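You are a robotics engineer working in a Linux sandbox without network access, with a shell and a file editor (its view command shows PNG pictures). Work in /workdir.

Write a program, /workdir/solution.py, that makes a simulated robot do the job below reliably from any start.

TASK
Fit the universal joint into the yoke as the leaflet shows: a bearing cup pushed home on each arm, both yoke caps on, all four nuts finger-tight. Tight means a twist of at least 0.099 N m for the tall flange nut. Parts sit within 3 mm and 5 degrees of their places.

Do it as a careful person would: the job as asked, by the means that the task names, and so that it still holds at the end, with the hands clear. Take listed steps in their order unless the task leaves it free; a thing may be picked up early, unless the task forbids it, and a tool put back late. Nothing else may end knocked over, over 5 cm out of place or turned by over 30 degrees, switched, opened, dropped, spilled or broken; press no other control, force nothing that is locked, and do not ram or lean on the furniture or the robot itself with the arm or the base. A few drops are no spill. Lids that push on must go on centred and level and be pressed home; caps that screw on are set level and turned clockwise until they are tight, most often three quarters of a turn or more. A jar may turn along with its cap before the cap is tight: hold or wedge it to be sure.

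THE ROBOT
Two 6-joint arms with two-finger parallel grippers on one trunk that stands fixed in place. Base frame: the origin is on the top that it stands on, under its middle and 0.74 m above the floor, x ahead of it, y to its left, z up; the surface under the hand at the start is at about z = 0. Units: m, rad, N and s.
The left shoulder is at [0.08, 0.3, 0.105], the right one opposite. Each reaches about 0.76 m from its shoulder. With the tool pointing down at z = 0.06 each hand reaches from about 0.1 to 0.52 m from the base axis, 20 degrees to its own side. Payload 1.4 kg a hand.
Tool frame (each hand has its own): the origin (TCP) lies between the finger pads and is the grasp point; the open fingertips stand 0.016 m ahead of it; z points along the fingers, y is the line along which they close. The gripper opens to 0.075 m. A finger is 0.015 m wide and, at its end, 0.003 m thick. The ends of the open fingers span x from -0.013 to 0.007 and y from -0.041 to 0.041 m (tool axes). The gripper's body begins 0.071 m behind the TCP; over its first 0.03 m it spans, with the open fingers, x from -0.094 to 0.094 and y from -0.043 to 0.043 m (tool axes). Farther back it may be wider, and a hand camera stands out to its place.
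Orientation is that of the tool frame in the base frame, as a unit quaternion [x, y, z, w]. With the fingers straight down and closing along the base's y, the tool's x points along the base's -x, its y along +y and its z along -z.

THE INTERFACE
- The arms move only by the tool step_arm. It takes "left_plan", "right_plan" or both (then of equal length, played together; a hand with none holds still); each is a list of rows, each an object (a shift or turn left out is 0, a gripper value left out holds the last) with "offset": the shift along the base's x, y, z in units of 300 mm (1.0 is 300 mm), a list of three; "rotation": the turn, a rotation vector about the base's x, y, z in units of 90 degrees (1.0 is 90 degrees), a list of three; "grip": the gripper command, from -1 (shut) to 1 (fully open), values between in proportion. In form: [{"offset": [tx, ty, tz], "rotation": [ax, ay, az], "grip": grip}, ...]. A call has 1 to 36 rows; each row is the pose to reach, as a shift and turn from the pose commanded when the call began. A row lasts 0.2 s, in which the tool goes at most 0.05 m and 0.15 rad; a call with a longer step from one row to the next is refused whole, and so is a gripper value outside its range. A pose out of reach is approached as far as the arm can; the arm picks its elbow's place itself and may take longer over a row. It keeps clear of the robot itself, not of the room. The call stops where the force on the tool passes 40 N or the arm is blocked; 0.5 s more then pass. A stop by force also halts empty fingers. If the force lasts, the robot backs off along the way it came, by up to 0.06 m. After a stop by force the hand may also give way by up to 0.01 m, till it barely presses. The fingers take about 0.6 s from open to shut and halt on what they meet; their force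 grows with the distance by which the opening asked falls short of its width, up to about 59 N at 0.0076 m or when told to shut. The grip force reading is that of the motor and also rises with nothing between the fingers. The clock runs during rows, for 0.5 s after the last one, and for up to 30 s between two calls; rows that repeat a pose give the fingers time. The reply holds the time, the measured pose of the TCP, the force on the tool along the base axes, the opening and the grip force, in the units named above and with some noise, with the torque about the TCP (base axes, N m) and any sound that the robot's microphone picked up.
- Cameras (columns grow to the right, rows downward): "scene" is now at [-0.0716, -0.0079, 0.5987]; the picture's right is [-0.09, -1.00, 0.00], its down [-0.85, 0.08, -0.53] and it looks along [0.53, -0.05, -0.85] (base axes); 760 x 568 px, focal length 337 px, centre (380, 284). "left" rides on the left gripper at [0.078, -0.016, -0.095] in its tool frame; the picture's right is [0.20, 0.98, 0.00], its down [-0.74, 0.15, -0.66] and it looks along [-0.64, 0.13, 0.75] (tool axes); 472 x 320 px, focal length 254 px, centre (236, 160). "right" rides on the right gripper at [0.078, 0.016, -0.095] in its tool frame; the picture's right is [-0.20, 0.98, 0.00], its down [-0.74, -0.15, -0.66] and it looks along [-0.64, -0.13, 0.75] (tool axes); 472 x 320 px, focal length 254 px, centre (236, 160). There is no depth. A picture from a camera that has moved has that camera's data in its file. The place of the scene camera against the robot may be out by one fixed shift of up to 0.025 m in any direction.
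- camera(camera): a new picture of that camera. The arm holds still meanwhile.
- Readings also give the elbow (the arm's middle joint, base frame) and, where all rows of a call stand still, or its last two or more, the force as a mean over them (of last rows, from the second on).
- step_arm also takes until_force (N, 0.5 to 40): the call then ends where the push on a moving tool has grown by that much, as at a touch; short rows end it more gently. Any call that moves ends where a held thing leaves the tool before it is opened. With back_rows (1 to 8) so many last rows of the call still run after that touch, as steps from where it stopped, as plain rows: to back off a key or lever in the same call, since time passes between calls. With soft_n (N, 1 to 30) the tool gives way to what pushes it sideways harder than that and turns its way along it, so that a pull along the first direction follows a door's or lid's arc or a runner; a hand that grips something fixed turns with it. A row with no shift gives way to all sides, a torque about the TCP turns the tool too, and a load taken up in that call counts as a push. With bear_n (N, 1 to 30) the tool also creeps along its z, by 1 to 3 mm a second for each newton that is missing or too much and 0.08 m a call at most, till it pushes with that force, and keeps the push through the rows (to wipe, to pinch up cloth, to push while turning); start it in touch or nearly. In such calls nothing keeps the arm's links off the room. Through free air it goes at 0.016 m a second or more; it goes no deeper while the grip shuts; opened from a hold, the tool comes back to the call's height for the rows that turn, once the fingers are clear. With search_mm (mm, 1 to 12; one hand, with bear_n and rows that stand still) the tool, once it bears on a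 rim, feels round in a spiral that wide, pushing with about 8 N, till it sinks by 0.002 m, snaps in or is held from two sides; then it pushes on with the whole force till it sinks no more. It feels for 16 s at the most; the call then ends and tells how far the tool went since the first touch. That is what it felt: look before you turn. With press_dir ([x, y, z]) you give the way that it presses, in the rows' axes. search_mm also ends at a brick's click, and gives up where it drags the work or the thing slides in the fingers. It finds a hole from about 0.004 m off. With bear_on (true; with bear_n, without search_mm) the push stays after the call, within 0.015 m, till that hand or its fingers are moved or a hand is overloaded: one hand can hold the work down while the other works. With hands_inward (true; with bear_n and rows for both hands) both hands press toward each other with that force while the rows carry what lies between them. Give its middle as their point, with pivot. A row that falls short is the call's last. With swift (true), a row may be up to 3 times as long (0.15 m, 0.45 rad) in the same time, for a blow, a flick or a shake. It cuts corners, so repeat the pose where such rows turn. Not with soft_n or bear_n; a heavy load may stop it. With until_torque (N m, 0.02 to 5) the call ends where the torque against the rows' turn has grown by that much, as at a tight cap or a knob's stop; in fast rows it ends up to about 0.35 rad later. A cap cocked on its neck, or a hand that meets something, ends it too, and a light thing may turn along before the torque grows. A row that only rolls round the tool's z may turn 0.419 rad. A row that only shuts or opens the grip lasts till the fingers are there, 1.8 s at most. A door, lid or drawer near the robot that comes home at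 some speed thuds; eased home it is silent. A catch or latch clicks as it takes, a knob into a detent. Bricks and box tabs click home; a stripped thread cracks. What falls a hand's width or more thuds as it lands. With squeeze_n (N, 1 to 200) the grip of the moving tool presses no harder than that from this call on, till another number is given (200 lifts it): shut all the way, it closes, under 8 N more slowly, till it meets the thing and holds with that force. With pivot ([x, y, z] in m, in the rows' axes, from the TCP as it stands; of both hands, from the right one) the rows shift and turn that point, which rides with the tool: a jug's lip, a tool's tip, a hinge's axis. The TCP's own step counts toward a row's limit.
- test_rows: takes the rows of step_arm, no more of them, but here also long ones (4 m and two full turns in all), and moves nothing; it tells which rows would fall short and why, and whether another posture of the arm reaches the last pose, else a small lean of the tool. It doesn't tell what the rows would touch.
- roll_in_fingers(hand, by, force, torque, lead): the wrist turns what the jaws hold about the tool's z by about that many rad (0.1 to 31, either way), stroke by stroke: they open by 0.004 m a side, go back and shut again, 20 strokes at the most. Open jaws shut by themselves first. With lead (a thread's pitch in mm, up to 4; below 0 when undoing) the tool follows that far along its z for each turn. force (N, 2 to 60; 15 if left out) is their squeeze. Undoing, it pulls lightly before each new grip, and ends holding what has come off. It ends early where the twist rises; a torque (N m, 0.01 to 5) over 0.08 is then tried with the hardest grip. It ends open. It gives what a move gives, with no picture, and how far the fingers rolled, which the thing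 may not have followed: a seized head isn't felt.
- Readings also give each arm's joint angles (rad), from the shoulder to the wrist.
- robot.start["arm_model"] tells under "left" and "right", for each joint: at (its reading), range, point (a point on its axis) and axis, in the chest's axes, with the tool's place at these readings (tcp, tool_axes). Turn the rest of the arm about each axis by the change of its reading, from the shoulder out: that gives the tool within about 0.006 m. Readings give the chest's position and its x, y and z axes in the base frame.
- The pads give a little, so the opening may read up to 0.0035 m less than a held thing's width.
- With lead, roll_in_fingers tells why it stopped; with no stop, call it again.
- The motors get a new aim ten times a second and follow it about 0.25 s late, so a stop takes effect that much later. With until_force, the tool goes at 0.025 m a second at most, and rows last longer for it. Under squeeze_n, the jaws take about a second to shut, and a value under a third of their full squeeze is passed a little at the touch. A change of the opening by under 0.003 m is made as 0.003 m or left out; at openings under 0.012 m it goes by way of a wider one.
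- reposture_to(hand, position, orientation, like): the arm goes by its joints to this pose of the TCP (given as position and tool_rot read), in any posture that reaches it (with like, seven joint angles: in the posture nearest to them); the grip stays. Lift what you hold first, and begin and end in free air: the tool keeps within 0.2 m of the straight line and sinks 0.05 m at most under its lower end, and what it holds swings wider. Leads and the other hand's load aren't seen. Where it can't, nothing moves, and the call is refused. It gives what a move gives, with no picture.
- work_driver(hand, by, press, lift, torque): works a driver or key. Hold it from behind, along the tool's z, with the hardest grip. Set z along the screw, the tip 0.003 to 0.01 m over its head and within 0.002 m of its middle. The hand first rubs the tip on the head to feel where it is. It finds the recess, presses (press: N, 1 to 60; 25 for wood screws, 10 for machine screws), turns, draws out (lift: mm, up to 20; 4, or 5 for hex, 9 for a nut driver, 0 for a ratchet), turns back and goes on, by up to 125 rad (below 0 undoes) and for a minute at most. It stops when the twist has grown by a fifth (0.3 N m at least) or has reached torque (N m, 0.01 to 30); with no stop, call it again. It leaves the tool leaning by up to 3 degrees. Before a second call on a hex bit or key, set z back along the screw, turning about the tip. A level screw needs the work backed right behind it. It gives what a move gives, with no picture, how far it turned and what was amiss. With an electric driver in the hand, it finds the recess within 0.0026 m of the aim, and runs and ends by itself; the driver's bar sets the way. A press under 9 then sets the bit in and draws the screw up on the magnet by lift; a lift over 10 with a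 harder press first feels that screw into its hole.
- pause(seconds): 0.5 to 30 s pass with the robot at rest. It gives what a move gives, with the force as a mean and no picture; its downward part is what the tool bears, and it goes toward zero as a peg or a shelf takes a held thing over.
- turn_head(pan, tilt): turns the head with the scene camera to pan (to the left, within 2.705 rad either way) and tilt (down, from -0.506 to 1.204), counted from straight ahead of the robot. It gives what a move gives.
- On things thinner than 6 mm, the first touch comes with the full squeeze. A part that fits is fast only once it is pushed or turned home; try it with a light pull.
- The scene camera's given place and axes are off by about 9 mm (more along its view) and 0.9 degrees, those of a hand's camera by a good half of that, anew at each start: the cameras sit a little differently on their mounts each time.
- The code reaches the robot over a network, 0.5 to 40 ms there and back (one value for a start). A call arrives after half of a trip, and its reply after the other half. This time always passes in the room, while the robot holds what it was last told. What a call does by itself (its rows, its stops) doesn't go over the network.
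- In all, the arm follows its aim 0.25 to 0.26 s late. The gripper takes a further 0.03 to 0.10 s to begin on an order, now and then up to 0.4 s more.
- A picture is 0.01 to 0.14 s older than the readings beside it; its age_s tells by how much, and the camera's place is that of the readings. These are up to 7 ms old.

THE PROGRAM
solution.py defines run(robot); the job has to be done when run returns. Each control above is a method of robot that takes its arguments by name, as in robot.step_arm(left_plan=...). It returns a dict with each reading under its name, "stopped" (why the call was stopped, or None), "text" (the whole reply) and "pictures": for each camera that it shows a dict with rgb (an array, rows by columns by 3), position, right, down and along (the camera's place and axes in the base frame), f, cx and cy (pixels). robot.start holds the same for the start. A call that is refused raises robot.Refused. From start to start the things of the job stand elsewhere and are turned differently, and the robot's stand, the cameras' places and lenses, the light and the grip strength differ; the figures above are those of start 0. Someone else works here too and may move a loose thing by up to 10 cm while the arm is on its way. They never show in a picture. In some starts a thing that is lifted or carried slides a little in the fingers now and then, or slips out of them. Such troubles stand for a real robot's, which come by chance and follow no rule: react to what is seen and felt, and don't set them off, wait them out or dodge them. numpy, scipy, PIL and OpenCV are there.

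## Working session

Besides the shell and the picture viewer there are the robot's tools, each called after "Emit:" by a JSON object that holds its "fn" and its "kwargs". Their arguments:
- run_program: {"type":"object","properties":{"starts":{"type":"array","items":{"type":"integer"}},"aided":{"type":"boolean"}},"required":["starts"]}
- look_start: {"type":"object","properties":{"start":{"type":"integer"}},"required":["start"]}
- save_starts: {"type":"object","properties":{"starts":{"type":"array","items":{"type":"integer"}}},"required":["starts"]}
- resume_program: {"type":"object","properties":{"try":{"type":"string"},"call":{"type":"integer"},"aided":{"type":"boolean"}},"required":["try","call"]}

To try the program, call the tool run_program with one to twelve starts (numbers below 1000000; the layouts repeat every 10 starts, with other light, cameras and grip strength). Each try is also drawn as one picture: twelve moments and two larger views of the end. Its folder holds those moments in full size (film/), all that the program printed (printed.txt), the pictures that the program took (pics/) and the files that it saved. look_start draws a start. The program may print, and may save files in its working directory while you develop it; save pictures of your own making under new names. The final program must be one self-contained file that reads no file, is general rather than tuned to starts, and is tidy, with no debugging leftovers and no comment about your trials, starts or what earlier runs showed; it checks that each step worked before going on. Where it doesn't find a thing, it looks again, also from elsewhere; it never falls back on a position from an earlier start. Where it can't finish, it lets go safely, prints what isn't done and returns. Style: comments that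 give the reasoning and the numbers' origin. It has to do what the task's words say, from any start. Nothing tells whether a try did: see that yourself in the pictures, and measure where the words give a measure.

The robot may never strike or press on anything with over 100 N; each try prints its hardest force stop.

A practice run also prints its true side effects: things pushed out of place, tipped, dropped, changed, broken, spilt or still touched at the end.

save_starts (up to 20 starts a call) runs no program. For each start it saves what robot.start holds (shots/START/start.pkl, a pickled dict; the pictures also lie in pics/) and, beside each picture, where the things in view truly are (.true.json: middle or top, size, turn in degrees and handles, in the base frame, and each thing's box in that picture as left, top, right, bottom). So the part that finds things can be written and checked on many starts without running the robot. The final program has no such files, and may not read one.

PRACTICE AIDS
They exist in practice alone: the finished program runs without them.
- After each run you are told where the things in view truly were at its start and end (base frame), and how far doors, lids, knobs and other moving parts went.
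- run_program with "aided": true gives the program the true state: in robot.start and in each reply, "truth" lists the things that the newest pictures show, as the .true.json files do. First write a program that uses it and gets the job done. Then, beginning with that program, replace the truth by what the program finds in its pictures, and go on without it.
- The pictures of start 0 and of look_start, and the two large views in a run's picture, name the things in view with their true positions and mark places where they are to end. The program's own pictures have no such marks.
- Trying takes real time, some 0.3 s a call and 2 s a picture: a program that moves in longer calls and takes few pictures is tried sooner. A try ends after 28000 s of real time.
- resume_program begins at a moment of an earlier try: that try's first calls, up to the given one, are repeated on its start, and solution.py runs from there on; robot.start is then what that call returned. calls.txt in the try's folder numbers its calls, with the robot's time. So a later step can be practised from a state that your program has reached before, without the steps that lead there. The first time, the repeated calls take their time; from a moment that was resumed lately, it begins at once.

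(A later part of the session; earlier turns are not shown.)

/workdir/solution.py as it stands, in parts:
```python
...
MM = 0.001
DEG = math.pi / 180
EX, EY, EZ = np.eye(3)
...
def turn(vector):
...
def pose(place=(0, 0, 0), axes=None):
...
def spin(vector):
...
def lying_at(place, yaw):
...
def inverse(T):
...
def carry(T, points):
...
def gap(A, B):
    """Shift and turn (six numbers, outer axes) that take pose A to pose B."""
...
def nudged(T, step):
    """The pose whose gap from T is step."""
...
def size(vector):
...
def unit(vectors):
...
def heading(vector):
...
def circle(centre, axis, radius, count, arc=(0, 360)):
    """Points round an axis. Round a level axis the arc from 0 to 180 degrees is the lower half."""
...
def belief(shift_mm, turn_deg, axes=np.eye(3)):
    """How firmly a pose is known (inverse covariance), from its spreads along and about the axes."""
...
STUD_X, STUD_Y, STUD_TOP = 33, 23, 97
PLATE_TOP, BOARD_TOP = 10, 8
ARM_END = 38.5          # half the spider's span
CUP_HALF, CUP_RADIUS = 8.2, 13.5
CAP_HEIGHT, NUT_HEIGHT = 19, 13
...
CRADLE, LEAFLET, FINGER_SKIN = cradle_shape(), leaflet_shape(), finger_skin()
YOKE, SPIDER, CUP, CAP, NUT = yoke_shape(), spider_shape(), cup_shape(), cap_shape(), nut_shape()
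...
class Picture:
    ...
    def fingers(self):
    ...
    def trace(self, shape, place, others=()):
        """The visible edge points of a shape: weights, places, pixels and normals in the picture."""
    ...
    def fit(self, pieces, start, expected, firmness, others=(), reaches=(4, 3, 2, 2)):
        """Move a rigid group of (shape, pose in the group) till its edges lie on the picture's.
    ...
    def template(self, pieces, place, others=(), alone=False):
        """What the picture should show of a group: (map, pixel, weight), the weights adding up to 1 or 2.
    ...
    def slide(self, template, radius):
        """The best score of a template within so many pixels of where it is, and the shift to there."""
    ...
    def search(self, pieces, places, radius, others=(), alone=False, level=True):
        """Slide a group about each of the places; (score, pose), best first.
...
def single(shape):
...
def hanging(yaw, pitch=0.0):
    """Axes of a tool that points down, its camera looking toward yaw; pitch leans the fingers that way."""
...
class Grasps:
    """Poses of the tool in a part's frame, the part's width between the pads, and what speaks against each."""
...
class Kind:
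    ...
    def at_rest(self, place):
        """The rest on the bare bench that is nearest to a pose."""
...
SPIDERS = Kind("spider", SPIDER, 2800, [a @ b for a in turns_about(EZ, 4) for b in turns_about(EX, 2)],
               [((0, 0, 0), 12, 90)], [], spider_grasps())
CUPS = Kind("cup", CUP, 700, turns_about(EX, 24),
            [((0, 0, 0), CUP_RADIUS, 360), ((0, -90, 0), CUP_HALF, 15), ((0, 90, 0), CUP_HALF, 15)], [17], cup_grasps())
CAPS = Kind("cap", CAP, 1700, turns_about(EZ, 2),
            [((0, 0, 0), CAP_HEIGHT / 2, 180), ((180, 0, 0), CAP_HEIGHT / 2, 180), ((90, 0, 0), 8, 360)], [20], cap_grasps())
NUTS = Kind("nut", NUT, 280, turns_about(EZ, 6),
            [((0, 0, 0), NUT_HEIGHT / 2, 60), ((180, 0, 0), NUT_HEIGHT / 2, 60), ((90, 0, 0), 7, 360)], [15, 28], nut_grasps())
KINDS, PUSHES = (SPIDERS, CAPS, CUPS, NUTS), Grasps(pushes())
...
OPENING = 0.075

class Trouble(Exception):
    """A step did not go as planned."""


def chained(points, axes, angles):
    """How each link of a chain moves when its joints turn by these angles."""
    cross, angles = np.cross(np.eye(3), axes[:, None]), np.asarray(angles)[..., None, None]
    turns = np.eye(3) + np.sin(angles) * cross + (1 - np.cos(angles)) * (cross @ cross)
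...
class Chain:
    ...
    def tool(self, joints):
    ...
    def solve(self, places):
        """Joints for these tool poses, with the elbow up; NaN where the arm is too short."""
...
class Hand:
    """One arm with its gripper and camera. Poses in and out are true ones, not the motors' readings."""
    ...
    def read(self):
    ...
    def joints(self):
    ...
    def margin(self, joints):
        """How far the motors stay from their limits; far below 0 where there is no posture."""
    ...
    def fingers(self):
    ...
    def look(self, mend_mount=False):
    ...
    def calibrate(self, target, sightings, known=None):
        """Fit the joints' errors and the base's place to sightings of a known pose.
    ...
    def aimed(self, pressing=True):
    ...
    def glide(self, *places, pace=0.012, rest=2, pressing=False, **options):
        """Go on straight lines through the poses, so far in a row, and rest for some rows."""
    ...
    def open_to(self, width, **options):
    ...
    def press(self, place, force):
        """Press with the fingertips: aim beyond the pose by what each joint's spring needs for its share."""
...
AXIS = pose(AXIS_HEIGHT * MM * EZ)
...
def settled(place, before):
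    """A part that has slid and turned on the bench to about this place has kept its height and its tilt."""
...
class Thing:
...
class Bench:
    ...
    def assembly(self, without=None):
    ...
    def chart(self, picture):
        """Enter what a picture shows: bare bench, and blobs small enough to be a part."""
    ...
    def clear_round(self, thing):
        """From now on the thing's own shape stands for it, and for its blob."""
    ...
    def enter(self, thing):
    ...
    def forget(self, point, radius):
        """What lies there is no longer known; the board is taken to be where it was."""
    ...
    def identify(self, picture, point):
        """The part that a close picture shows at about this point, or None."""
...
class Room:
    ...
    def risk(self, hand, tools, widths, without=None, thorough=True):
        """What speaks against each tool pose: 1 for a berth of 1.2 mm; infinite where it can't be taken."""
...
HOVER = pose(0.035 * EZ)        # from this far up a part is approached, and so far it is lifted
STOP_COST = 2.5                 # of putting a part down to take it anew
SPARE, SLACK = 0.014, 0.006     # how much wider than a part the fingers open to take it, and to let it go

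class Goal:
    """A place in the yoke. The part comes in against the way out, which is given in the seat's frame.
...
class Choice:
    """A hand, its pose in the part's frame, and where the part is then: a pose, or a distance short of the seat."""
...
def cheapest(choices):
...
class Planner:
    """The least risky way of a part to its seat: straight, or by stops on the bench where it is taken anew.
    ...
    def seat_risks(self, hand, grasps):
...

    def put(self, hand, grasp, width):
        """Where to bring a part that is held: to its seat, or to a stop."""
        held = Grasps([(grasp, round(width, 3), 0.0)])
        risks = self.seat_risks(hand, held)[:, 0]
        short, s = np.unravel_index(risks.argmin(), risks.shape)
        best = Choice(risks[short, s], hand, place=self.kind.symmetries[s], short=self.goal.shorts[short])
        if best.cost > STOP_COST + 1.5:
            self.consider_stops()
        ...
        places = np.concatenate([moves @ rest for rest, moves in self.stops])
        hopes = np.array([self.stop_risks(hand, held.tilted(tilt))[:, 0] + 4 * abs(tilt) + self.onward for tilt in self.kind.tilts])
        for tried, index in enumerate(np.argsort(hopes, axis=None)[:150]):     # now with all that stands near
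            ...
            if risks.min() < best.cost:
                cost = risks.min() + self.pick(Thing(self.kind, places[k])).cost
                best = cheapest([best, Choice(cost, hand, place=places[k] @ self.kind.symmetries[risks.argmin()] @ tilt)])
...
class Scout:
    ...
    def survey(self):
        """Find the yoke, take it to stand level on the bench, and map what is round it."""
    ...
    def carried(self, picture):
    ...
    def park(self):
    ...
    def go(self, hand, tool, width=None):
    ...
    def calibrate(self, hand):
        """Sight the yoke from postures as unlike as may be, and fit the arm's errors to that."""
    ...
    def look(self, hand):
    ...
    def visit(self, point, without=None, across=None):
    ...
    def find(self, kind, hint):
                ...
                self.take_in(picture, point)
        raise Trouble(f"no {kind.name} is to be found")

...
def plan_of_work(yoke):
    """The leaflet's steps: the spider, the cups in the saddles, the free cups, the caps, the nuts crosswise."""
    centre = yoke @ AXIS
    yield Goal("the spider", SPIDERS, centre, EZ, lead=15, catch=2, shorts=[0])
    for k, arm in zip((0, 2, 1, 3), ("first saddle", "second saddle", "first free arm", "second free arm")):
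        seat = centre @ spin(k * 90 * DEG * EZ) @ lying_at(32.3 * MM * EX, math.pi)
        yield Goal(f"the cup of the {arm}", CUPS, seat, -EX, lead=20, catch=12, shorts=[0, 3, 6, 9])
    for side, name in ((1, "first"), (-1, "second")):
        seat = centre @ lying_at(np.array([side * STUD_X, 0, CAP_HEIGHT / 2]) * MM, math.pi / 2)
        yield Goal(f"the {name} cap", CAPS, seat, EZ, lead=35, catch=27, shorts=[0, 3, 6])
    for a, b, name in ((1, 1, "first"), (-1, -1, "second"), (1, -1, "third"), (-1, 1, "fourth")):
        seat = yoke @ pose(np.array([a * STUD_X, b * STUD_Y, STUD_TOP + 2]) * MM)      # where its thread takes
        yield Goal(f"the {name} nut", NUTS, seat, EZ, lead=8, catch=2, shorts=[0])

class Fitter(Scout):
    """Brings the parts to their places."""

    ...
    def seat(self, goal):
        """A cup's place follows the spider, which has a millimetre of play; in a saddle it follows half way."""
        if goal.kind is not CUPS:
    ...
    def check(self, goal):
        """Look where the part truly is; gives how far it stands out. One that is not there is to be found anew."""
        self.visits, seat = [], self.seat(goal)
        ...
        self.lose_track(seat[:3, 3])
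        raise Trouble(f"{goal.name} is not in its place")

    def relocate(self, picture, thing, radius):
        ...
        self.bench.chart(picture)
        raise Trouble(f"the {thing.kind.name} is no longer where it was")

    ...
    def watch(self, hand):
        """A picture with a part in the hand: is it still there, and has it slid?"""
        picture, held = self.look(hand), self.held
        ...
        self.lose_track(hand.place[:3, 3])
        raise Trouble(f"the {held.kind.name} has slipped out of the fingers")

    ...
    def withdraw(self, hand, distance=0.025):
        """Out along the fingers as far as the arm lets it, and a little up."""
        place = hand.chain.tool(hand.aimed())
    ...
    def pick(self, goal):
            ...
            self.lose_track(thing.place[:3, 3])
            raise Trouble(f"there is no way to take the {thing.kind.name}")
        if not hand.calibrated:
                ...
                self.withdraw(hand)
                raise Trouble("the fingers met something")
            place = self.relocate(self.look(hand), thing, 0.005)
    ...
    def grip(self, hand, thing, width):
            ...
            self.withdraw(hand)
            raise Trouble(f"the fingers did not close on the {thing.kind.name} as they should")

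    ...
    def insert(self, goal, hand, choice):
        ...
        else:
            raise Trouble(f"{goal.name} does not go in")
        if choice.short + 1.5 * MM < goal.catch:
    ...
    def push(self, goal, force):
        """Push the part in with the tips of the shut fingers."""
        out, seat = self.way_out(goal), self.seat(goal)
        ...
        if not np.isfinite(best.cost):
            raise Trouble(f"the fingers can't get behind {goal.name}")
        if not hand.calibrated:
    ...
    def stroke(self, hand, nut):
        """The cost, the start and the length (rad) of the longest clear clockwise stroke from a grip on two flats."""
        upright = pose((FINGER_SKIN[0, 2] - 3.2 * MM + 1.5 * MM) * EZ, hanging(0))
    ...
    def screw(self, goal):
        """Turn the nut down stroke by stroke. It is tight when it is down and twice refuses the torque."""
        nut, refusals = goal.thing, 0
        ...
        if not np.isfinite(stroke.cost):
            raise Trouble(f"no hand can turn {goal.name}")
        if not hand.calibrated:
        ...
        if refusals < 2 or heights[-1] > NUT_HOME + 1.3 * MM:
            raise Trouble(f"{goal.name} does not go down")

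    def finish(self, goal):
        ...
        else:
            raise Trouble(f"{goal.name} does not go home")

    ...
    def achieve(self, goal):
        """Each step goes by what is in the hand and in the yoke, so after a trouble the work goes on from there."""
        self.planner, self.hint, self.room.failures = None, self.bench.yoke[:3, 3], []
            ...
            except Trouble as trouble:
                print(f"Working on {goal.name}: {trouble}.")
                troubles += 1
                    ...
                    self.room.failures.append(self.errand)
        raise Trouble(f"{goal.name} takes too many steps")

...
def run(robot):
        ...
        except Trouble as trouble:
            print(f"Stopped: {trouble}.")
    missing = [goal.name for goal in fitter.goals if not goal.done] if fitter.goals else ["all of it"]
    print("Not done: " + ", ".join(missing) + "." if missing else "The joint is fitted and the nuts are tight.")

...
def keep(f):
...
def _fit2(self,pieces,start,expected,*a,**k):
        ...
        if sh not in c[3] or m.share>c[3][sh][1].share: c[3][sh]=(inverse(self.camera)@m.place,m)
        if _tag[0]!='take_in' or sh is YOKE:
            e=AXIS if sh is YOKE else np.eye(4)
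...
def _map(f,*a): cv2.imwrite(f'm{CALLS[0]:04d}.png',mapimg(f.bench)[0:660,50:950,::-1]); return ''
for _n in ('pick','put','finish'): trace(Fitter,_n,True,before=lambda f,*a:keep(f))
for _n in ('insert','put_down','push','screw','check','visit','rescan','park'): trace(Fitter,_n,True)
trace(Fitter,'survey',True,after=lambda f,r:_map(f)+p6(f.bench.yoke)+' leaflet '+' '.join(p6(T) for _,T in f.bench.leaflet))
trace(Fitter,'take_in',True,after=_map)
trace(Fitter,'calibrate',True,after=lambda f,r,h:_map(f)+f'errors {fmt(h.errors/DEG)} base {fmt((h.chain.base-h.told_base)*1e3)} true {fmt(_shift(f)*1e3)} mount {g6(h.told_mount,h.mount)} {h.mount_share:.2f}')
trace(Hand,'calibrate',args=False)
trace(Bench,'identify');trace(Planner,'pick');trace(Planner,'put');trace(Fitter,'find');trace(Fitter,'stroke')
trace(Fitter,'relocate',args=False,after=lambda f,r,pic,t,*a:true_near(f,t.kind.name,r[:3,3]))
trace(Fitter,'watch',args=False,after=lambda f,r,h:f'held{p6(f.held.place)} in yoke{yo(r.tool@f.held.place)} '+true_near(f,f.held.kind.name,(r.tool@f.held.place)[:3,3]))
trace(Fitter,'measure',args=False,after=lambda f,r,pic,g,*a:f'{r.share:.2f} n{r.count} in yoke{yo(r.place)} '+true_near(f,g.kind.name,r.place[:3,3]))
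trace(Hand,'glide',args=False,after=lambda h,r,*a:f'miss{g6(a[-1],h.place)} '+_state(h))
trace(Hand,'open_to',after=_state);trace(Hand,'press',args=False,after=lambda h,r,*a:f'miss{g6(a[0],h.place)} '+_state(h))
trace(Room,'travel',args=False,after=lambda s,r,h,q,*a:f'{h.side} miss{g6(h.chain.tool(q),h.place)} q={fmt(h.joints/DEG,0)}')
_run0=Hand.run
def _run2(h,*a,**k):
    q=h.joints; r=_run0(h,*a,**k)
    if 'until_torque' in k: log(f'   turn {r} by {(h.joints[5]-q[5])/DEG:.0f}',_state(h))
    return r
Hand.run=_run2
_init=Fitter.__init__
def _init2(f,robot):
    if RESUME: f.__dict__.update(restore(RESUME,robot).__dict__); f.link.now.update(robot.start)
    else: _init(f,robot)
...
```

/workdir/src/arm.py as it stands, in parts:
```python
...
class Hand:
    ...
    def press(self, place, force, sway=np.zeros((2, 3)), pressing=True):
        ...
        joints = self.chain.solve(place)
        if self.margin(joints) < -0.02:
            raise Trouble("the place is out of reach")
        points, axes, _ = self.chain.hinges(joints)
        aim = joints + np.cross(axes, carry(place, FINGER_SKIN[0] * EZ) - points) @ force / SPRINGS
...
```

```bash
cd /workdir && cat > src/job.py <<'EOF'


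# ---------------------------------------------------------------- the job

NUT_HOME = 91.5 * MM        # the height of a nut's middle when it is down on the cap
PITCH = 1.25 * MM           # of the M8 studs
TIGHT = 0.15                # N m at which a stroke stops: half as much again as the task asks


def plan_of_work(yoke):
    """The leaflet's steps: the spider, the cups in the saddles, the free cups, the caps, the nuts crosswise."""
    centre, circling, sideways = yoke @ AXIS, [1.5 * EX, 1.5 * EY], [2.7 * EY, 0 * EZ]
    yield Goal("the spider", SPIDERS, centre, EZ, lead=15, catch=2, shorts=[0], sway=circling)
    for k, arm in zip((0, 2, 1, 3), ("first saddle", "second saddle", "first free arm", "second free arm")):
        seat = centre @ spin(k * 90 * DEG * EZ) @ lying_at(32.3 * MM * EX, math.pi)
        catch, shorts = (8, [0, 3, 6]) if k % 2 else (11, [0, 3, 6, 9])
        yield Goal(f"the cup of the {arm}", CUPS, seat, -EX, lead=20, catch=catch, shorts=shorts, sway=sideways)
    for side, name in ((1, "first"), (-1, "second")):
        seat = centre @ lying_at(np.array([side * STUD_X, 0, CAP_HEIGHT / 2]) * MM, math.pi / 2)
        yield Goal(f"the {name} cap", CAPS, seat, EZ, lead=35, catch=12, shorts=[0, 3, 6], sway=circling)
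    for a, b, name in ((1, 1, "first"), (-1, -1, "second"), (1, -1, "third"), (-1, 1, "fourth")):
        seat = yoke @ pose(np.array([a * STUD_X, b * STUD_Y, STUD_TOP + 2]) * MM)      # where its thread takes
        yield Goal(f"the {name} nut", NUTS, seat, EZ, lead=8, catch=2.5, shorts=[0], sway=circling)


def in_pads(planned, place):
    """Between the pads a part can only slide and turn in their plane."""
    return nudged(planned, gap(planned, place) * [1, 0, 1, 0, 1, 0])


def apart(A, B, lever):
    """How far two poses differ, with a turn counted at the end of a lever."""
    return size(gap(A, B) * [1, 1, 1, lever, lever, lever])


class Fitter(Scout):
    """Brings the parts to their places."""

    def __init__(self, robot):
        super().__init__(robot)
        self.goals, self.goal, self.planner = [], None, None
        self.hint = None        # near where the next part is to be looked for
        self.taken = None       # the pose in the hand that the held part was meant to have
        self.misfits = 0        # how often it would not go in

    # ---- measuring

    @property
    def seat(self):
        """A cup's place follows the spider, which has a millimetre of play; in a saddle it follows half way."""
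        goal, spider = self.goal, self.goals[0]
        if goal.kind is not CUPS:
            return goal.seat
        on_arm = spider.thing.place @ inverse(spider.seat) @ goal.seat
        in_saddle = abs(goal.seat[:3, 0] @ self.bench.yoke[:3, 0]) > 0.5
        place = goal.seat[:3, 3] + (on_arm - goal.seat)[:3, 3] * [1, 1, 0] * (0.5 if in_saddle else 1.0) + 0.3 * MM * EZ
        return pose(place, goal.seat[:3, :3] if in_saddle else lying_at(place, heading(on_arm[:3, 0]))[:3, :3])

    @property
    def way_out(self):
        return self.seat[:3, :3] @ self.goal.way_out

    def standing_out(self, place):
        return float((place - self.seat)[:3, 3] @ self.way_out)

    def follow_spider(self, picture):
        spider = self.goals[0]
        if self.goal.kind is CUPS and picture.tied:
            match = picture.fit(single(SPIDER), spider.thing.place, spider.seat, belief([1, 1, 0.3], [0.5, 0.5, 3]),
                                self.bench.assembly(spider.thing) + self.carried(picture))
            if match.share > 0.45 and match.count > 50:
                spider.thing.place = match.place

    def measure(self, picture, distances):
        """The pose of a part that is on its way in, about so far from its seat; None if it isn't there."""
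        goal, seat, along = self.goal, self.seat, np.abs(self.goal.way_out)
        pieces, others = single(goal.kind.shape), self.bench.assembly(goal.thing)
        firmness = belief(0.7 + 3 * along, 2 + 10 * along * (goal.kind is NUTS), seat[:3, :3])
        turns = (-20, 0, 20) if goal.kind is NUTS else (0,)
        starts = [seat @ pose(goal.way_out * distance) @ spin(angle * DEG * EZ) for distance in distances for angle in turns]
        matches = [picture.fit(pieces, start, start, firmness, others, reaches=(3, 2, 2))
                   for _, start in picture.search(pieces, starts, 2, others)[:3]]
        match = max(matches, key=lambda one: one.share, default=None)
        if match is None or match.count < 30:
            return None
        score = picture.slide(picture.template(pieces, match.place, others), 0)[0]
        merit = match.share - picture.shows_through(goal.kind.shape, match.place, others) + 2 * score
        return match.place if merit > 0.45 else None

    def check(self):
        """Look where the part truly is; gives how far it stands out. One that is not there is to be found anew."""
        goal, point, self.visits = self.goal, self.seat[:3, 3], []
        lowest = NUT_HOME - point[2] if goal.kind is NUTS else 0
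        for _ in range(4):
            picture = self.visit(point + 0.012 * EZ, goal.thing, self.way_out)
            if picture is None or not picture.tied:
                continue
            self.follow_spider(picture)
            place = self.measure(picture, np.arange(lowest, goal.lead, 1.5 * MM))
            if place is not None:
                goal.thing.place = place
                return self.standing_out(place)
        self.bench.fitted.remove(goal.thing)
        goal.thing, goal.pushes = None, 0
        self.lose_track(point)
        raise Trouble(f"{goal.name} is not in its place")

    def lose_track(self, point):
        self.hint = point * [1, 1, 0]
        self.bench.loose = [thing for thing in self.bench.loose if size((thing.place[:3, 3] - point)[:2]) > 0.02]
        self.bench.forget(point, 0.14)      # someone may have moved it by 0.1 m

    def confirm(self, picture, thing):
        """From over a part it shows best which way round it lies."""
        seen = self.bench.identify(picture, thing.place[:3, 3])
        if seen is None or size((seen.place - thing.place)[:2, 3]) > 0.015:
            return
        if seen.kind is not thing.kind or min(apart(thing.place, seen.place @ S, 0.03) for S in seen.kind.symmetries) > 0.025:
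            self.bench.loose.remove(thing)
            self.bench.enter(seen)
            raise Trouble(f"the {thing.kind.name} does not lie as it seemed to")

    def relocate(self, picture, thing, radius):
        """A loose part's pose as this picture has it, if it lies within so many metres of where it was."""
        merit, match = self.bench.locate(picture, thing.kind, thing.place, radius)
        if merit < 0.85:
            self.lose_track(thing.place[:3, 3])
            self.bench.chart(picture)
            raise Trouble(f"the {thing.kind.name} is no longer where it was")
        thing.place = settled(match.place, thing.place)
        return match.place

    def watch(self):
        """A picture with a part in the hand: is it still there, and has it slid?"""
        hand, held = self.busy, self.held
        picture = self.look(hand)
        if hand.width < 0.006:
            self.note_loss(picture.tool @ held.place)
            raise Trouble(f"the {held.kind.name} has slipped out of the fingers")
        pieces, others, axes = single(held.kind.shape), self.bench.assembly(), picture.tool[:3, :3]
        expected, firmness = picture.tool @ in_pads(self.taken, held.place), belief([1.5, 0.3, 1.5], [0.7, 1.5, 0.7], axes)
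        match = picture.fit(pieces, expected, expected, firmness, others)
        if match.share < 0.7:
            starts = [nudged(expected, np.r_[axes[:, 2] * z, axes[:, 1] * angle * DEG])
                      for z in (-0.004, 0, 0.004, 0.008) for angle in range(-60, 61, 10)]
            for _, start in picture.search(pieces, starts, 10, others, level=False)[:4]:
                start = picture.tool @ in_pads(self.taken, inverse(picture.tool) @ start)
                other = picture.fit(pieces, start, start, firmness, others)
                match = other if other.share > match.share + 0.08 else match
        if match.share > 0.3:
            held.place = inverse(picture.tool) @ match.place
        self.follow_spider(picture)
        return picture

    def note_loss(self, place):
        """A part that is lost close to its seat may have stayed in it."""
        kind, self.held = self.held.kind, None
        offset = (place - self.seat)[:3, 3]
        if size(np.cross(offset, self.way_out)) < 0.006 and size(offset) < self.goal.lead + 0.012:
            self.goal.thing = Thing(kind, self.seat)
            self.bench.fitted.append(self.goal.thing)
        else:
            self.lose_track(place[:3, 3])

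    # ---- taking

    def withdraw(self, hand, distance=0.025):
        """Out along the fingers as far as the arm lets it, and a little up."""
        place = hand.chain.tool(hand.aimed())
        for share in (1, 0.5):
            away = pose(0.003 * EZ) @ place @ pose(-share * distance * EZ)
            if hand.margin(hand.chain.solve(away)) > 0:
                hand.glide(away, pressing=True, rest=1)
                return

    def pick(self):
        thing = self.find(self.goal.kind, self.hint)
        choice = self.planner.pick(thing)
        hand, planned = choice.hand, thing.place
        if not np.isfinite(choice.cost):
            self.lose_track(thing.place[:3, 3])
            raise Trouble(f"there is no way to take the {thing.kind.name}")
        if not hand.calibrated:
            self.planner = None
            return self.calibrate(hand)
        self.go(hand, HOVER @ thing.place @ choice.grasp, min(choice.width + SPARE, OPENING))
        picture = self.look(hand)
        self.confirm(picture, thing)
        place = self.relocate(picture, thing, 0.02)
        if apart(planned, place, 0.03) > 0.009:
            return self.bench.clear_round(thing)        # the grasp is to be chosen anew
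        for height in (0.012, 0, 0, 0, 0, 0):
            if hand.glide(pose(height * EZ) @ place @ choice.grasp, pace=0.01):
                self.withdraw(hand)
                raise Trouble("the fingers met something")
            place = self.relocate(self.look(hand), thing, 0.004)
            miss = (inverse(hand.place) @ place @ choice.grasp)[:3, 3]
            if size(miss * [1, 0.4, 1]) < 0.9 * MM:     # along y the pads centre the part
                break
        self.grip(hand, thing, choice.width)
        self.taken, self.misfits = inverse(choice.grasp), 0
        self.held = Thing(thing.kind, in_pads(self.taken, inverse(hand.place) @ place))
        self.bench.loose.remove(thing)
        hand.glide(HOVER @ hand.place, pace=0.008)

    def grip(self, hand, thing, width):
        """At 30 N the pads give by 0.3 to 1 mm. A wider reading means that they hold more, such as a cup's cradle."""
        hand.open_to(0, squeeze_n=30)
        if not -3.5 * MM < hand.width - width < (0 if thing.kind is CUPS else 2.2 * MM):
            hand.open_to(min(width + SPARE, OPENING))
            self.withdraw(hand)
            raise Trouble(f"the fingers did not close on the {thing.kind.name} as they should")
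        if thing.kind is not NUTS:
            hand.open_to(0, squeeze_n=50)

    # ---- putting

    def let_go(self, spare):
        """The wrist is soft and would spring up, so first the part's weight is handed over to what it rests on."""
        hand = self.busy
        hand.press(hand.place, -self.held.kind.weight * EZ)
        thing, self.held = Thing(self.held.kind, hand.place @ self.held.place), None
        hand.open_to(min(hand.width + spare + MM, OPENING))
        self.withdraw(hand)
        return thing

    def put(self, aside=False):
        """A part that twice would not go in is put down, to be looked at and taken anew."""
        self.watch()
        choice = self.planner.put(self.busy, inverse(self.held.place), self.busy.width + MM, aside or self.misfits > 1)
        if not np.isfinite(choice.cost):
            raise Trouble(f"there is no way to put the {self.held.kind.name} anywhere")
        (self.put_down if choice.short is None else self.insert)(choice)

    def has_slid(self, planned):
        return apart(planned, self.held.place, 0.025) > 0.003

    def put_down(self, choice):
        hand, planned = self.busy, self.held.place
        self.go(hand, HOVER @ choice.place @ inverse(planned))
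        self.watch()
        if self.has_slid(planned):
            return
        lowest = carry(choice.place, self.held.kind.shape.corners)[:, 2].min()
        for height in (0.006, -1.5 * MM):       # a little into the bench, so that it is sure to be down
            hand.glide(pose((height - lowest) * EZ) @ choice.place @ inverse(self.held.place), pace=0.008)
        thing = self.let_go(SPARE)
        thing.place = thing.kind.at_rest(thing.place)
        self.bench.enter(thing)
        self.hint = thing.place[:3, 3]

    def holding(self, choice, distance, aside):
        """The tool's pose with the part so far out of its seat, and a little aside."""
        return pose(self.way_out * distance + aside) @ self.seat @ choice.place @ inverse(self.held.place)

    def insert(self, choice):
        """Line the part up just outside its place and work it in. If it stays on a rim, try a millimetre aside."""
        goal, hand, planned = self.goal, self.busy, self.held.place
        self.go(hand, self.holding(choice, goal.lead + 0.008, 0))
        for aside in np.vstack([np.zeros(3), circle((0, 0, 0), self.way_out, MM, 4, arc=(-135, 225))]) + 0.7 * MM * EZ:
            if not self.line_up(choice, aside, planned):
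                return
            if self.work_in(choice, aside) < goal.catch:
                goal.thing = self.let_go(SLACK)
                goal.thing.place = goal.thing.place @ inverse(choice.place)
                return self.bench.fitted.append(goal.thing)
            hand.glide(self.holding(choice, goal.lead + 0.007, aside), pace=0.008, pressing=True)
        self.misfits += 1
        raise Trouble(f"{goal.name} does not go in")

    def line_up(self, choice, aside, planned):
        """By sight, and along the way in, so that the joints' friction acts as it will later. False if the part slid."""
        tied = self.watch().tied
        for distance in (0.004, 0.002, 0, 0, 0):
            if self.has_slid(planned):
                return False
            self.busy.glide(self.holding(choice, self.goal.lead + distance, aside), pace=0.008)
            picture = self.watch()
            tied |= picture.tied
            miss = gap(picture.tool @ self.held.place, self.holding(choice, self.goal.lead, aside) @ self.held.place)
            if distance == 0 and size(np.cross(miss[:3], self.way_out)) < 0.7 * MM and size(np.cross(miss[3:], self.way_out)) < 1.5 * DEG:
                break
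        if not tied:
            self.misfits += 1
            raise Trouble("the yoke does not show from here")
        return True

    def work_in(self, choice, aside):
        """Sway the part in, step by step; gives how far it then stands out.

        The wrist yields 2 to 5 mm to a newton, so where the part lags, some force is added.
        """
        goal, out, force = self.goal, self.goal.lead, 0
        for step in range(8):
            target = out - MM if force else max(out - max(6.5 * MM, goal.lead - out), choice.short - 2 * MM)
            sway = goal.sway @ self.seat[:3, :3].T * (1 + force / 8)
            ending = self.busy.press(self.holding(choice, target, aside), -force * self.way_out, sway, pressing=step > 0)
            before, out = out, self.standing_out(self.watch().tool @ self.held.place)
            stuck = before - out < MM if force else out - target > 2.5 * MM
            if ending or out < choice.short + 1.2 * MM or (stuck and (out < goal.catch or force == 4)):
                break
            force += 2 * stuck
        return out

    # ---- bringing home

    def push(self, force):
        """Push the part in with the tips of the shut fingers."""
        goal, out = self.goal, self.way_out
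        face = self.seat @ pose(goal.way_out * (goal.kind.shape.corners @ goal.way_out).max(),
                                turn(np.cross(goal.way_out, EX) * math.pi / 2))
        back = pose(out * (max(self.standing_out(goal.thing.place), 0) + 0.005))
        ends = face @ PUSHES.poses
        best = cheapest(Choice(cost + 0.5 * (hand is not self.busy) + 2 * (not hand.calibrated), hand, place=end)
                        for hand in self.hands
                        for cost, end in zip(self.room.risk(hand, np.array([ends, back @ ends]), 0.0, goal.thing).max(0), ends))
        hand = best.hand
        if not np.isfinite(best.cost):
            raise Trouble(f"the fingers can't get behind {goal.name}")
        if not hand.calibrated:
            return self.calibrate(hand)
        self.go(hand, pose(out * 0.004) @ back @ best.place, 0.0)
        self.look(hand)
        hand.glide(back @ best.place)
        if not hand.glide(best.place, pace=0.003, rest=0, pressing=True):
            hand.press(best.place, -out * force)
        hand.glide(back @ best.place, pace=0.005, rest=0, pressing=True)
        goal.pushes += 1
        goal.thing.place = self.seat

    def stroke(self, hand, nut):
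        """The cost, the start and the length (rad) of the longest clear clockwise stroke from a grip on two flats."""
        upright = pose((FINGER_SKIN[0, 2] - 1.7 * MM) * EZ, hanging(0))     # the tips 1.7 mm below its middle
        angles = np.arange(-12, 36) * 15 * DEG
        tools = np.array([nut.place @ spin(-angle * EZ) @ upright for angle in angles])
        risks = self.room.risk(hand, tools, 0.022, nut)
        return cheapest(Choice(0.3 * risks[first:last + 1].max() + 6 / (last - first), hand, place=tools[first],
                               short=angles[last] - angles[first])
                        for first in range(0, 24, 4) for last in range(first + 3, first + 16))

    def screw(self):
        """Turn the nut down stroke by stroke. It is tight when it is down and twice refuses the torque."""
        goal, nut, refusals = self.goal, self.goal.thing, 0
        nut.place = lying_at([*goal.seat[:2, 3], nut.place[2, 3]], heading(nut.place[:3, 0]))
        hand = min(self.hands, key=lambda hand: self.stroke(hand, nut).cost + (not hand.calibrated))
        stroke = self.stroke(hand, nut)
        if not np.isfinite(stroke.cost):
            raise Trouble(f"no hand can turn {goal.name}")
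        if not hand.calibrated:
            return self.calibrate(hand)
        self.go(hand, pose(0.018 * EZ) @ stroke.place, 0.022)
        heights = []
        for count in range(24):
            picture = self.look(hand)
            match = picture.fit(single(NUT), nut.place, nut.place, belief([0.7, 0.7, 1.5], [1, 1, 10]), self.bench.assembly(nut))
            if match.share > 0.4:
                nut.place = lying_at([*goal.seat[:2, 3], match.place[2, 3]], heading(match.place[:3, 0]))
            heights.append(nut.place[2, 3])
            if refusals >= 2 or (len(heights) > 6 and heights[-6] - heights[-1] < 1.0 * MM):
                break
            stroke = self.stroke(hand, nut)
            near_home = heights[-1] < NUT_HOME + 2 * MM
            hand.glide(stroke.place, pace=0.008)
            if count == 0:
                self.look(hand)
                hand.glide(stroke.place)
            hand.open_to(0, squeeze_n=20)
            before = hand.joints
            sinking = 0.8 * MM + stroke.short / (2 * math.pi) * PITCH
            path = [hand.chain.solve(nudged(stroke.place, -share * np.r_[sinking * EZ, stroke.short * EZ]))
                    for share in (0.25, 0.5, 0.75, 1, 1)]
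            ending = hand.run(path, pressing=True, until_torque=TIGHT, swift=not near_home)
            turned = abs(hand.joints[5] - before[5])
            nut.place = lying_at(nut.place[:3, 3] - turned / (2 * math.pi) * PITCH * EZ, heading(nut.place[:3, 0]) - turned)
            refusals = refusals + 1 if ending and "torque" in ending and (refusals == 0 or turned < 25 * DEG) else 0
            hand.open_to(0.022)
            hand.run([hand.chain.solve(self.stroke(hand, nut).place)] * 2, pressing=True, swift=True)
        self.withdraw(hand, 0.02)
        if refusals < 2 or heights[-1] > NUT_HOME + 1.3 * MM:
            raise Trouble(f"{goal.name} does not go down")
        goal.done = True

    def finish(self):
        goal, out = self.goal, self.check()
        if goal.kind is NUTS:
            self.screw()
        elif out < 1.5 * MM and (goal.pushes or goal.kind is not CUPS):
            goal.done = True
        elif goal.pushes < 5:
            self.push(8 + 4 * goal.pushes)
        else:
            raise DeadEnd(f"{goal.name} does not go home")

    # ---- the whole

    def achieve(self, goal):
        """Each step goes by what is in the hand and in the yoke, so after a trouble the work goes on from there."""
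        self.goal, self.planner, self.hint, self.room.failures = goal, None, self.bench.yoke[:3, 3], []
        goal.done, troubles = False, 0
        for _ in range(70):
            try:
                if goal.thing:
                    self.finish()
                else:
                    self.planner = self.planner or Planner(self.room, goal, self.seat)
                    (self.put if self.held else self.pick)()
                if goal.done:
                    return
            except Trouble as trouble:
                print(f"Working on {goal.name}: {trouble}.")
                troubles, self.planner = troubles + 1, None
                if troubles > 15:
                    break
                if self.errand:
                    self.room.failures.append(self.errand)
        raise DeadEnd(f"{goal.name} takes too many steps")

    def work(self):
        """Work on one cup may shift another, so they are looked at again before the caps hide them, and at the end."""
        if self.bench is None:
            self.survey()
            self.goals = list(plan_of_work(self.bench.yoke))
            self.steps = self.goals[:5] + self.goals[1:4] + self.goals[5:] + self.goals[3:5]
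        while self.steps:
            self.achieve(self.steps[0])
            self.steps.pop(0)

    def leave(self):
        """Put down what is in the hand, and get the hands clear."""
        for _ in range(6):
            try:
                if not self.held:
                    return self.park()
                self.planner = Planner(self.room, self.goal, self.seat)
                self.put(aside=True)
            except Trouble as trouble:
                print(f"Clearing up: {trouble}.")


def run(robot):
    fitter = Fitter(robot)
    try:
        fitter.work()
    except (Trouble, DeadEnd) as trouble:
        print(f"Stopped: {trouble}.")
    fitter.leave()
    missing = [goal.name for goal in fitter.goals if not goal.done] if fitter.goals else ["all of it"]
    print("Not done: " + ", ".join(missing) + "." if missing else "The joint is fitted and the nuts are tight.")
EOF
python3 - <<'EOF'
exec(open('/workdir/tools/sub.py').read())
sub('arm',('''class Trouble(Exception):
    """A step did not go as planned."""
''','''class Trouble(Exception):
    """A step did not go as planned."""


class DeadEnd(Exception):
    """Trying again would not help."""
'''),
('''        if self.margin(joints) < -0.02:
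            raise Trouble("the place is out of reach")
        points, axes''','''        if self.margin(joints) < -0.02:
            return "out of reach"
        points, axes'''))
sub('scout',('raise Trouble(f"no {kind.name} is to be found")','raise DeadEnd(f"no {kind.name} is to be found")'))
sub('plan',('''    def put(self, hand, grasp, width):
        """Where to bring a part that is held: to its seat, or to a stop."""
        held = Grasps([(grasp, round(width, 3), 0.0)])
        risks = self.seat_risks(hand, held)[:, 0]
        short, s = np.unravel_index(risks.argmin(), risks.shape)
        best = Choice(risks[short, s], hand, place=self.kind.symmetries[s], short=self.goal.shorts[short])
''','''    def put(self, hand, grasp, width, aside):
        """Where to bring a part that is held: to its seat, or to a stop. Aside: to a stop in any case."""
        held = Grasps([(grasp, round(width, 3), 0.0)])
        risks = self.seat_risks(hand, held)[:, 0]
        short, s = np.unravel_index(risks.argmin(), risks.shape)
        best = Choice(np.inf if aside else risks[short, s], hand, place=self.kind.symmetries[s], short=self.goal.shorts[short])
'''),
('''[:, 0] + 4 * abs(tilt) + self.onward for tilt in self.kind.tilts])''','''[:, 0] + 4 * abs(tilt) for tilt in self.kind.tilts])
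        hopes += np.minimum(self.onward, DEAD_COST)'''),
('cost = risks.min() + self.pick(Thing(self.kind, places[k])).cost','cost = risks.min() + min(self.pick(Thing(self.kind, places[k])).cost, DEAD_COST)'),
('''SPARE, SLACK =''','''DEAD_COST = 25                  # of a stop from which no way goes on
SPARE, SLACK ='''))
between('dbg',"for _n in ('pick','put','finish')","_run0=Hand.run",'''for _n in ('pick','put','finish'): trace(Fitter,_n,True,before=lambda f,*a:keep(f))
for _n in ('insert','put_down','push','screw','check','visit','rescan','park','achieve','line_up'): trace(Fitter,_n,True)
trace(Fitter,'work_in',True,after=lambda f,r,*a:_d(r))
trace(Fitter,'survey',True,after=lambda f,r:_map(f)+p6(f.bench.yoke)+' leaflet '+' '.join(p6(T) for _,T in f.bench.leaflet))
trace(Fitter,'take_in',True,after=_map);trace(Fitter,'confirm',True)
trace(Fitter,'calibrate',True,after=lambda f,r,h:_map(f)+f'errors {fmt(h.errors/DEG)} base {fmt((h.chain.base-h.told_base)*1e3)} true {fmt(_shift(f)*1e3)} mount {g6(h.told_mount,h.mount)} {h.mount_share:.2f}')
trace(Bench,'identify');trace(Planner,'pick');trace(Planner,'put',args=False);trace(Fitter,'find')
def _merit(cls,name,fn):
    old=getattr(cls,name)
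    def new(*a,**k):
        r=old(*a,**k); fn(r,*a); return r
    setattr(cls,name,new)
_merit(Bench,'locate',lambda r,*a:_tag[0]=='pick' and log(f'      locate merit {r[0]:.2f}'))
_merit(Picture,'shows_through',lambda r,pic,sh,T,others:log(f'      through {r:.2f} score {pic.slide(pic.template(single(sh),T,others),0)[0]:.2f} along {abs(unit((T-pic.camera)[:3,3])@_F[0].way_out):.2f}'))
trace(Fitter,'relocate',args=False,after=lambda f,r,pic,t,*a:true_near(f,t.kind.name,r[:3,3]))
def _rel(f,T): return fmt(((T-f.seat)[:3,3]@f.seat[:3,:3])*1e3)
trace(Fitter,'watch',args=False,after=lambda f,r:f'{"" if r.tied else "UNTIED "}held{g6(f.taken,f.held.place)} off seat{_rel(f,r.tool@f.held.place)} '+true_near(f,f.held.kind.name,(r.tool@f.held.place)[:3,3]))
trace(Fitter,'measure',args=False,after=lambda f,r,*a:('' if r is None else f'off seat{_rel(f,r)} ')+true_near(f,f.goal.kind.name,(f.seat if r is None else r)[:3,3]))
trace(Hand,'glide',args=False,after=lambda h,r,*a:f'miss{g6(a[-1],h.place)} '+_state(h))
trace(Hand,'open_to',after=_state);trace(Hand,'press',args=False,after=lambda h,r,*a:f'{size(a[1]):.1f}N miss{g6(a[0],h.place)} '+_state(h))
trace(Room,'travel',args=False,after=lambda s,r,h,q,*a:f'{h.side} miss{g6(h.chain.tool(q),h.place)} q={fmt(h.joints/DEG,0)} '+_state(h))
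''')
sub('dbg',("if _tag[0]!='take_in' or sh is YOKE:","if _tag[0] not in ('take_in','confirm') or sh is YOKE:"))
EOF
tools/x.sh && python3 -m pyflakes solution.py 2>&1 | head; cat tools/t14.py; cat tools/env.py
```

```text
python3.13: No module named pyflakes
# offline planner test with true places
exec(open('/workdir/tools/env.py').read())
class R: Refused=KeyError
def true_thing(x,sh):
    k={k.name:k for k in KINDS}.get(x['name'].split()[-1])
    if k is None or 'leaflet' in x['name']: return None
    c=np.array(x['centre'])+np.r_[sh,0]
    T=lying_at(c,x['yaw']*DEG)
    if k is CUPS: T=T@spin(math.pi/2*EZ)
    if k is NUTS and x['tilt']>45: T=T@spin(-math.pi/2*EX)
    return Thing(k,T)
def setup(n):
  st=pickle.load(open(f'shots/{n}/start.pkl','rb')); r=R(); r.start=st; f=Fitter(r)
  f.head_picture=lambda pan: Picture(st['pictures']['scene'])
  f.survey(); b=f.bench; f.goals=list(plan_of_work(b.yoke))
  tr=json.load(open(glob.glob(f'shots/{n}/pics/*scene*.true.json')[0]))['things']
  sh=b.yoke[:2,3]-pickle.load(open('v/lay.pkl','rb'))[n%10][:2,3]
  b.labels[(b.labels==UNSEEN)&b.top]=GREEN
  for x in tr:
    t=true_thing(x,sh)
    if t: b.enter(t)
  b.labels[b.labels>=DARK]=GREEN;b.refresh()
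  for h in f.hands: h.calibrated=True; h.chain.base=h.told_base+np.r_[sh,0]
  return f
def desc(T): 
    z=T[:3,2]; return f'{fmt(T[:3,3]*1e3,0)} lean {math.acos(-0.999999*z[2])/DEG:.0f}'
if __name__=='__main__':
 for n in eval(sys.argv[1]):
  f=setup(n); b=f.bench; print('== start',n)
  for g in f.goals:
    known=[t for t in b.loose if t.kind is g.kind]
    if not known: print(g.name,'none'); g.thing=Thing(g.kind,g.seat); b.fitted.append(g.thing); continue
    thing=min(known,key=lambda t:size(t.place[:3,3]-b.yoke[:3,3]))
    t=time.time(); P=Planner(f.room,g,f.seat(g)); txt=f'{g.name[4:]:28s} {fmt(thing.place[:3,3]*1e3,0)} direct '+fmt([P.direct[h].min() for h in f.hands])
    for k in range(5):
        c=P.pick(thing)
        if not np.isfinite(c.cost): txt+=' NO PICK'; b.loose.remove(thing); break
        txt+=f' | {c.hand.side[0]} {c.cost:.1f} w{c.width*1e3:.0f} lean{math.acos(-0.999999*(thing.place@c.grasp)[2,2])/DEG:.0f}'
        b.loose.remove(thing)
        d=P.put(c.hand,c.grasp,c.width)
        if not np.isfinite(d.cost): txt+=' NO PUT'; break
        if d.short is not None: txt+=f' seat {d.cost:.1f} short {d.short*1e3:.0f} lean{math.acos(-0.999999*(g.seat@d.place@c.grasp)[2,2])/DEG:.0f}'; break
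        thing=Thing(g.kind,g.kind.at_rest(d.place)); txt+=f' stop {d.cost:.1f} {fmt(thing.place[:3,3]*1e3,0)}'; b.loose.append(thing)
    g.thing=Thing(g.kind,g.seat); b.fitted.append(g.thing)
    if g.kind is NUTS: txt+=' strokes '+' '.join(f'{s.cost:.1f}/{(s.short or 0)/DEG:.0f}' for s in (f.stroke(h,g.thing) for h in f.hands))
    print(txt,f'{time.time()-t:.1f}s',flush=True)
import sys,pickle,json,time,glob;sys.path.insert(0,'/workdir/tools')
from sheet import sheet
import os
for _m in ('geo','parts','vision','kinds','arm','bench','plan','scout','job','draw'):
    if os.path.exists(f'/workdir/src/{_m}.py'): exec(compile(open(f'/workdir/src/{_m}.py').read(),f'/workdir/src/{_m}.py','exec'))
np.set_printoptions(linewidth=200,suppress=True)
```

```bash
cd /workdir && python3 - <<'EOF'
exec(open('/workdir/tools/sub.py').read())
sub('job',("self.goals, self.goal, self.planner = [], None, None","self.goals, self.steps, self.goal, self.planner = [], [], None, None"))
s=open('tools/t14.py').read()
s=s.replace("P=Planner(f.room,g,f.seat(g))","f.goal=g; P=Planner(f.room,g,f.seat)").replace("P.put(c.hand,c.grasp,c.width)","P.put(c.hand,c.grasp,c.width,False)")
open('tools/t14.py','w').write(s)
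EOF
export OMP_NUM_THREADS=1 OPENBLAS_NUM_THREADS=1; (timeout 550 python3 tools/t14.py '(0,1,2,3,4)' > v/t14a.txt 2>&1 &); timeout 550 python3 tools/t14.py '(5,6,7,8,9)' > v/t14b.txt 2>&1; sleep 10; cat v/t14a.txt v/t14b.txt | cut -c1-220
```

```text
Traceback (most recent call last):
  File "/workdir/tools/t14.py", line 29, in <module>
    f=setup(n); b=f.bench; print('== start',n)
  File "/workdir/tools/t14.py", line 15, in setup
    f.survey(); b=f.bench; f.goals=list(plan_of_work(b.yoke))
    ~~~~~~~~^^
  File "/workdir/src/scout.py", line 49, in survey
    hand.run([hand.home] * 2)
    ~~~~~~~~^^^^^^^^^^^^^^^^^
  File "/workdir/src/arm.py", line 270, in run
    reply = self.link.do("step_arm", **{self.side + "_plan": rows}, **options)
  File "/workdir/src/arm.py", line 104, in do
    reply = getattr(self.robot, control)(**arguments)
            ~~~~~~~^^^^^^^^^^^^^^^^^^^^^
AttributeError: 'R' object has no attribute 'step_arm'
Traceback (most recent call last):
  File "/workdir/tools/t14.py", line 29, in <module>
    f=setup(n); b=f.bench; print('== start',n)
  File "/workdir/tools/t14.py", line 15, in setup
    f.survey(); b=f.bench; f.goals=list(plan_of_work(b.yoke))
    ~~~~~~~~^^
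  File "/workdir/src/scout.py", line 49, in survey
    hand.run([hand.home] * 2)
    ~~~~~~~~^^^^^^^^^^^^^^^^^
  File "/workdir/src/arm.py", line 270, in run
    reply = self.link.do("step_arm", **{self.side + "_plan": rows}, **options)
  File "/workdir/src/arm.py", line 104, in do
    reply = getattr(self.robot, control)(**arguments)
            ~~~~~~~^^^^^^^^^^^^^^^^^^^^^
AttributeError: 'R' object has no attribute 'step_arm'
```

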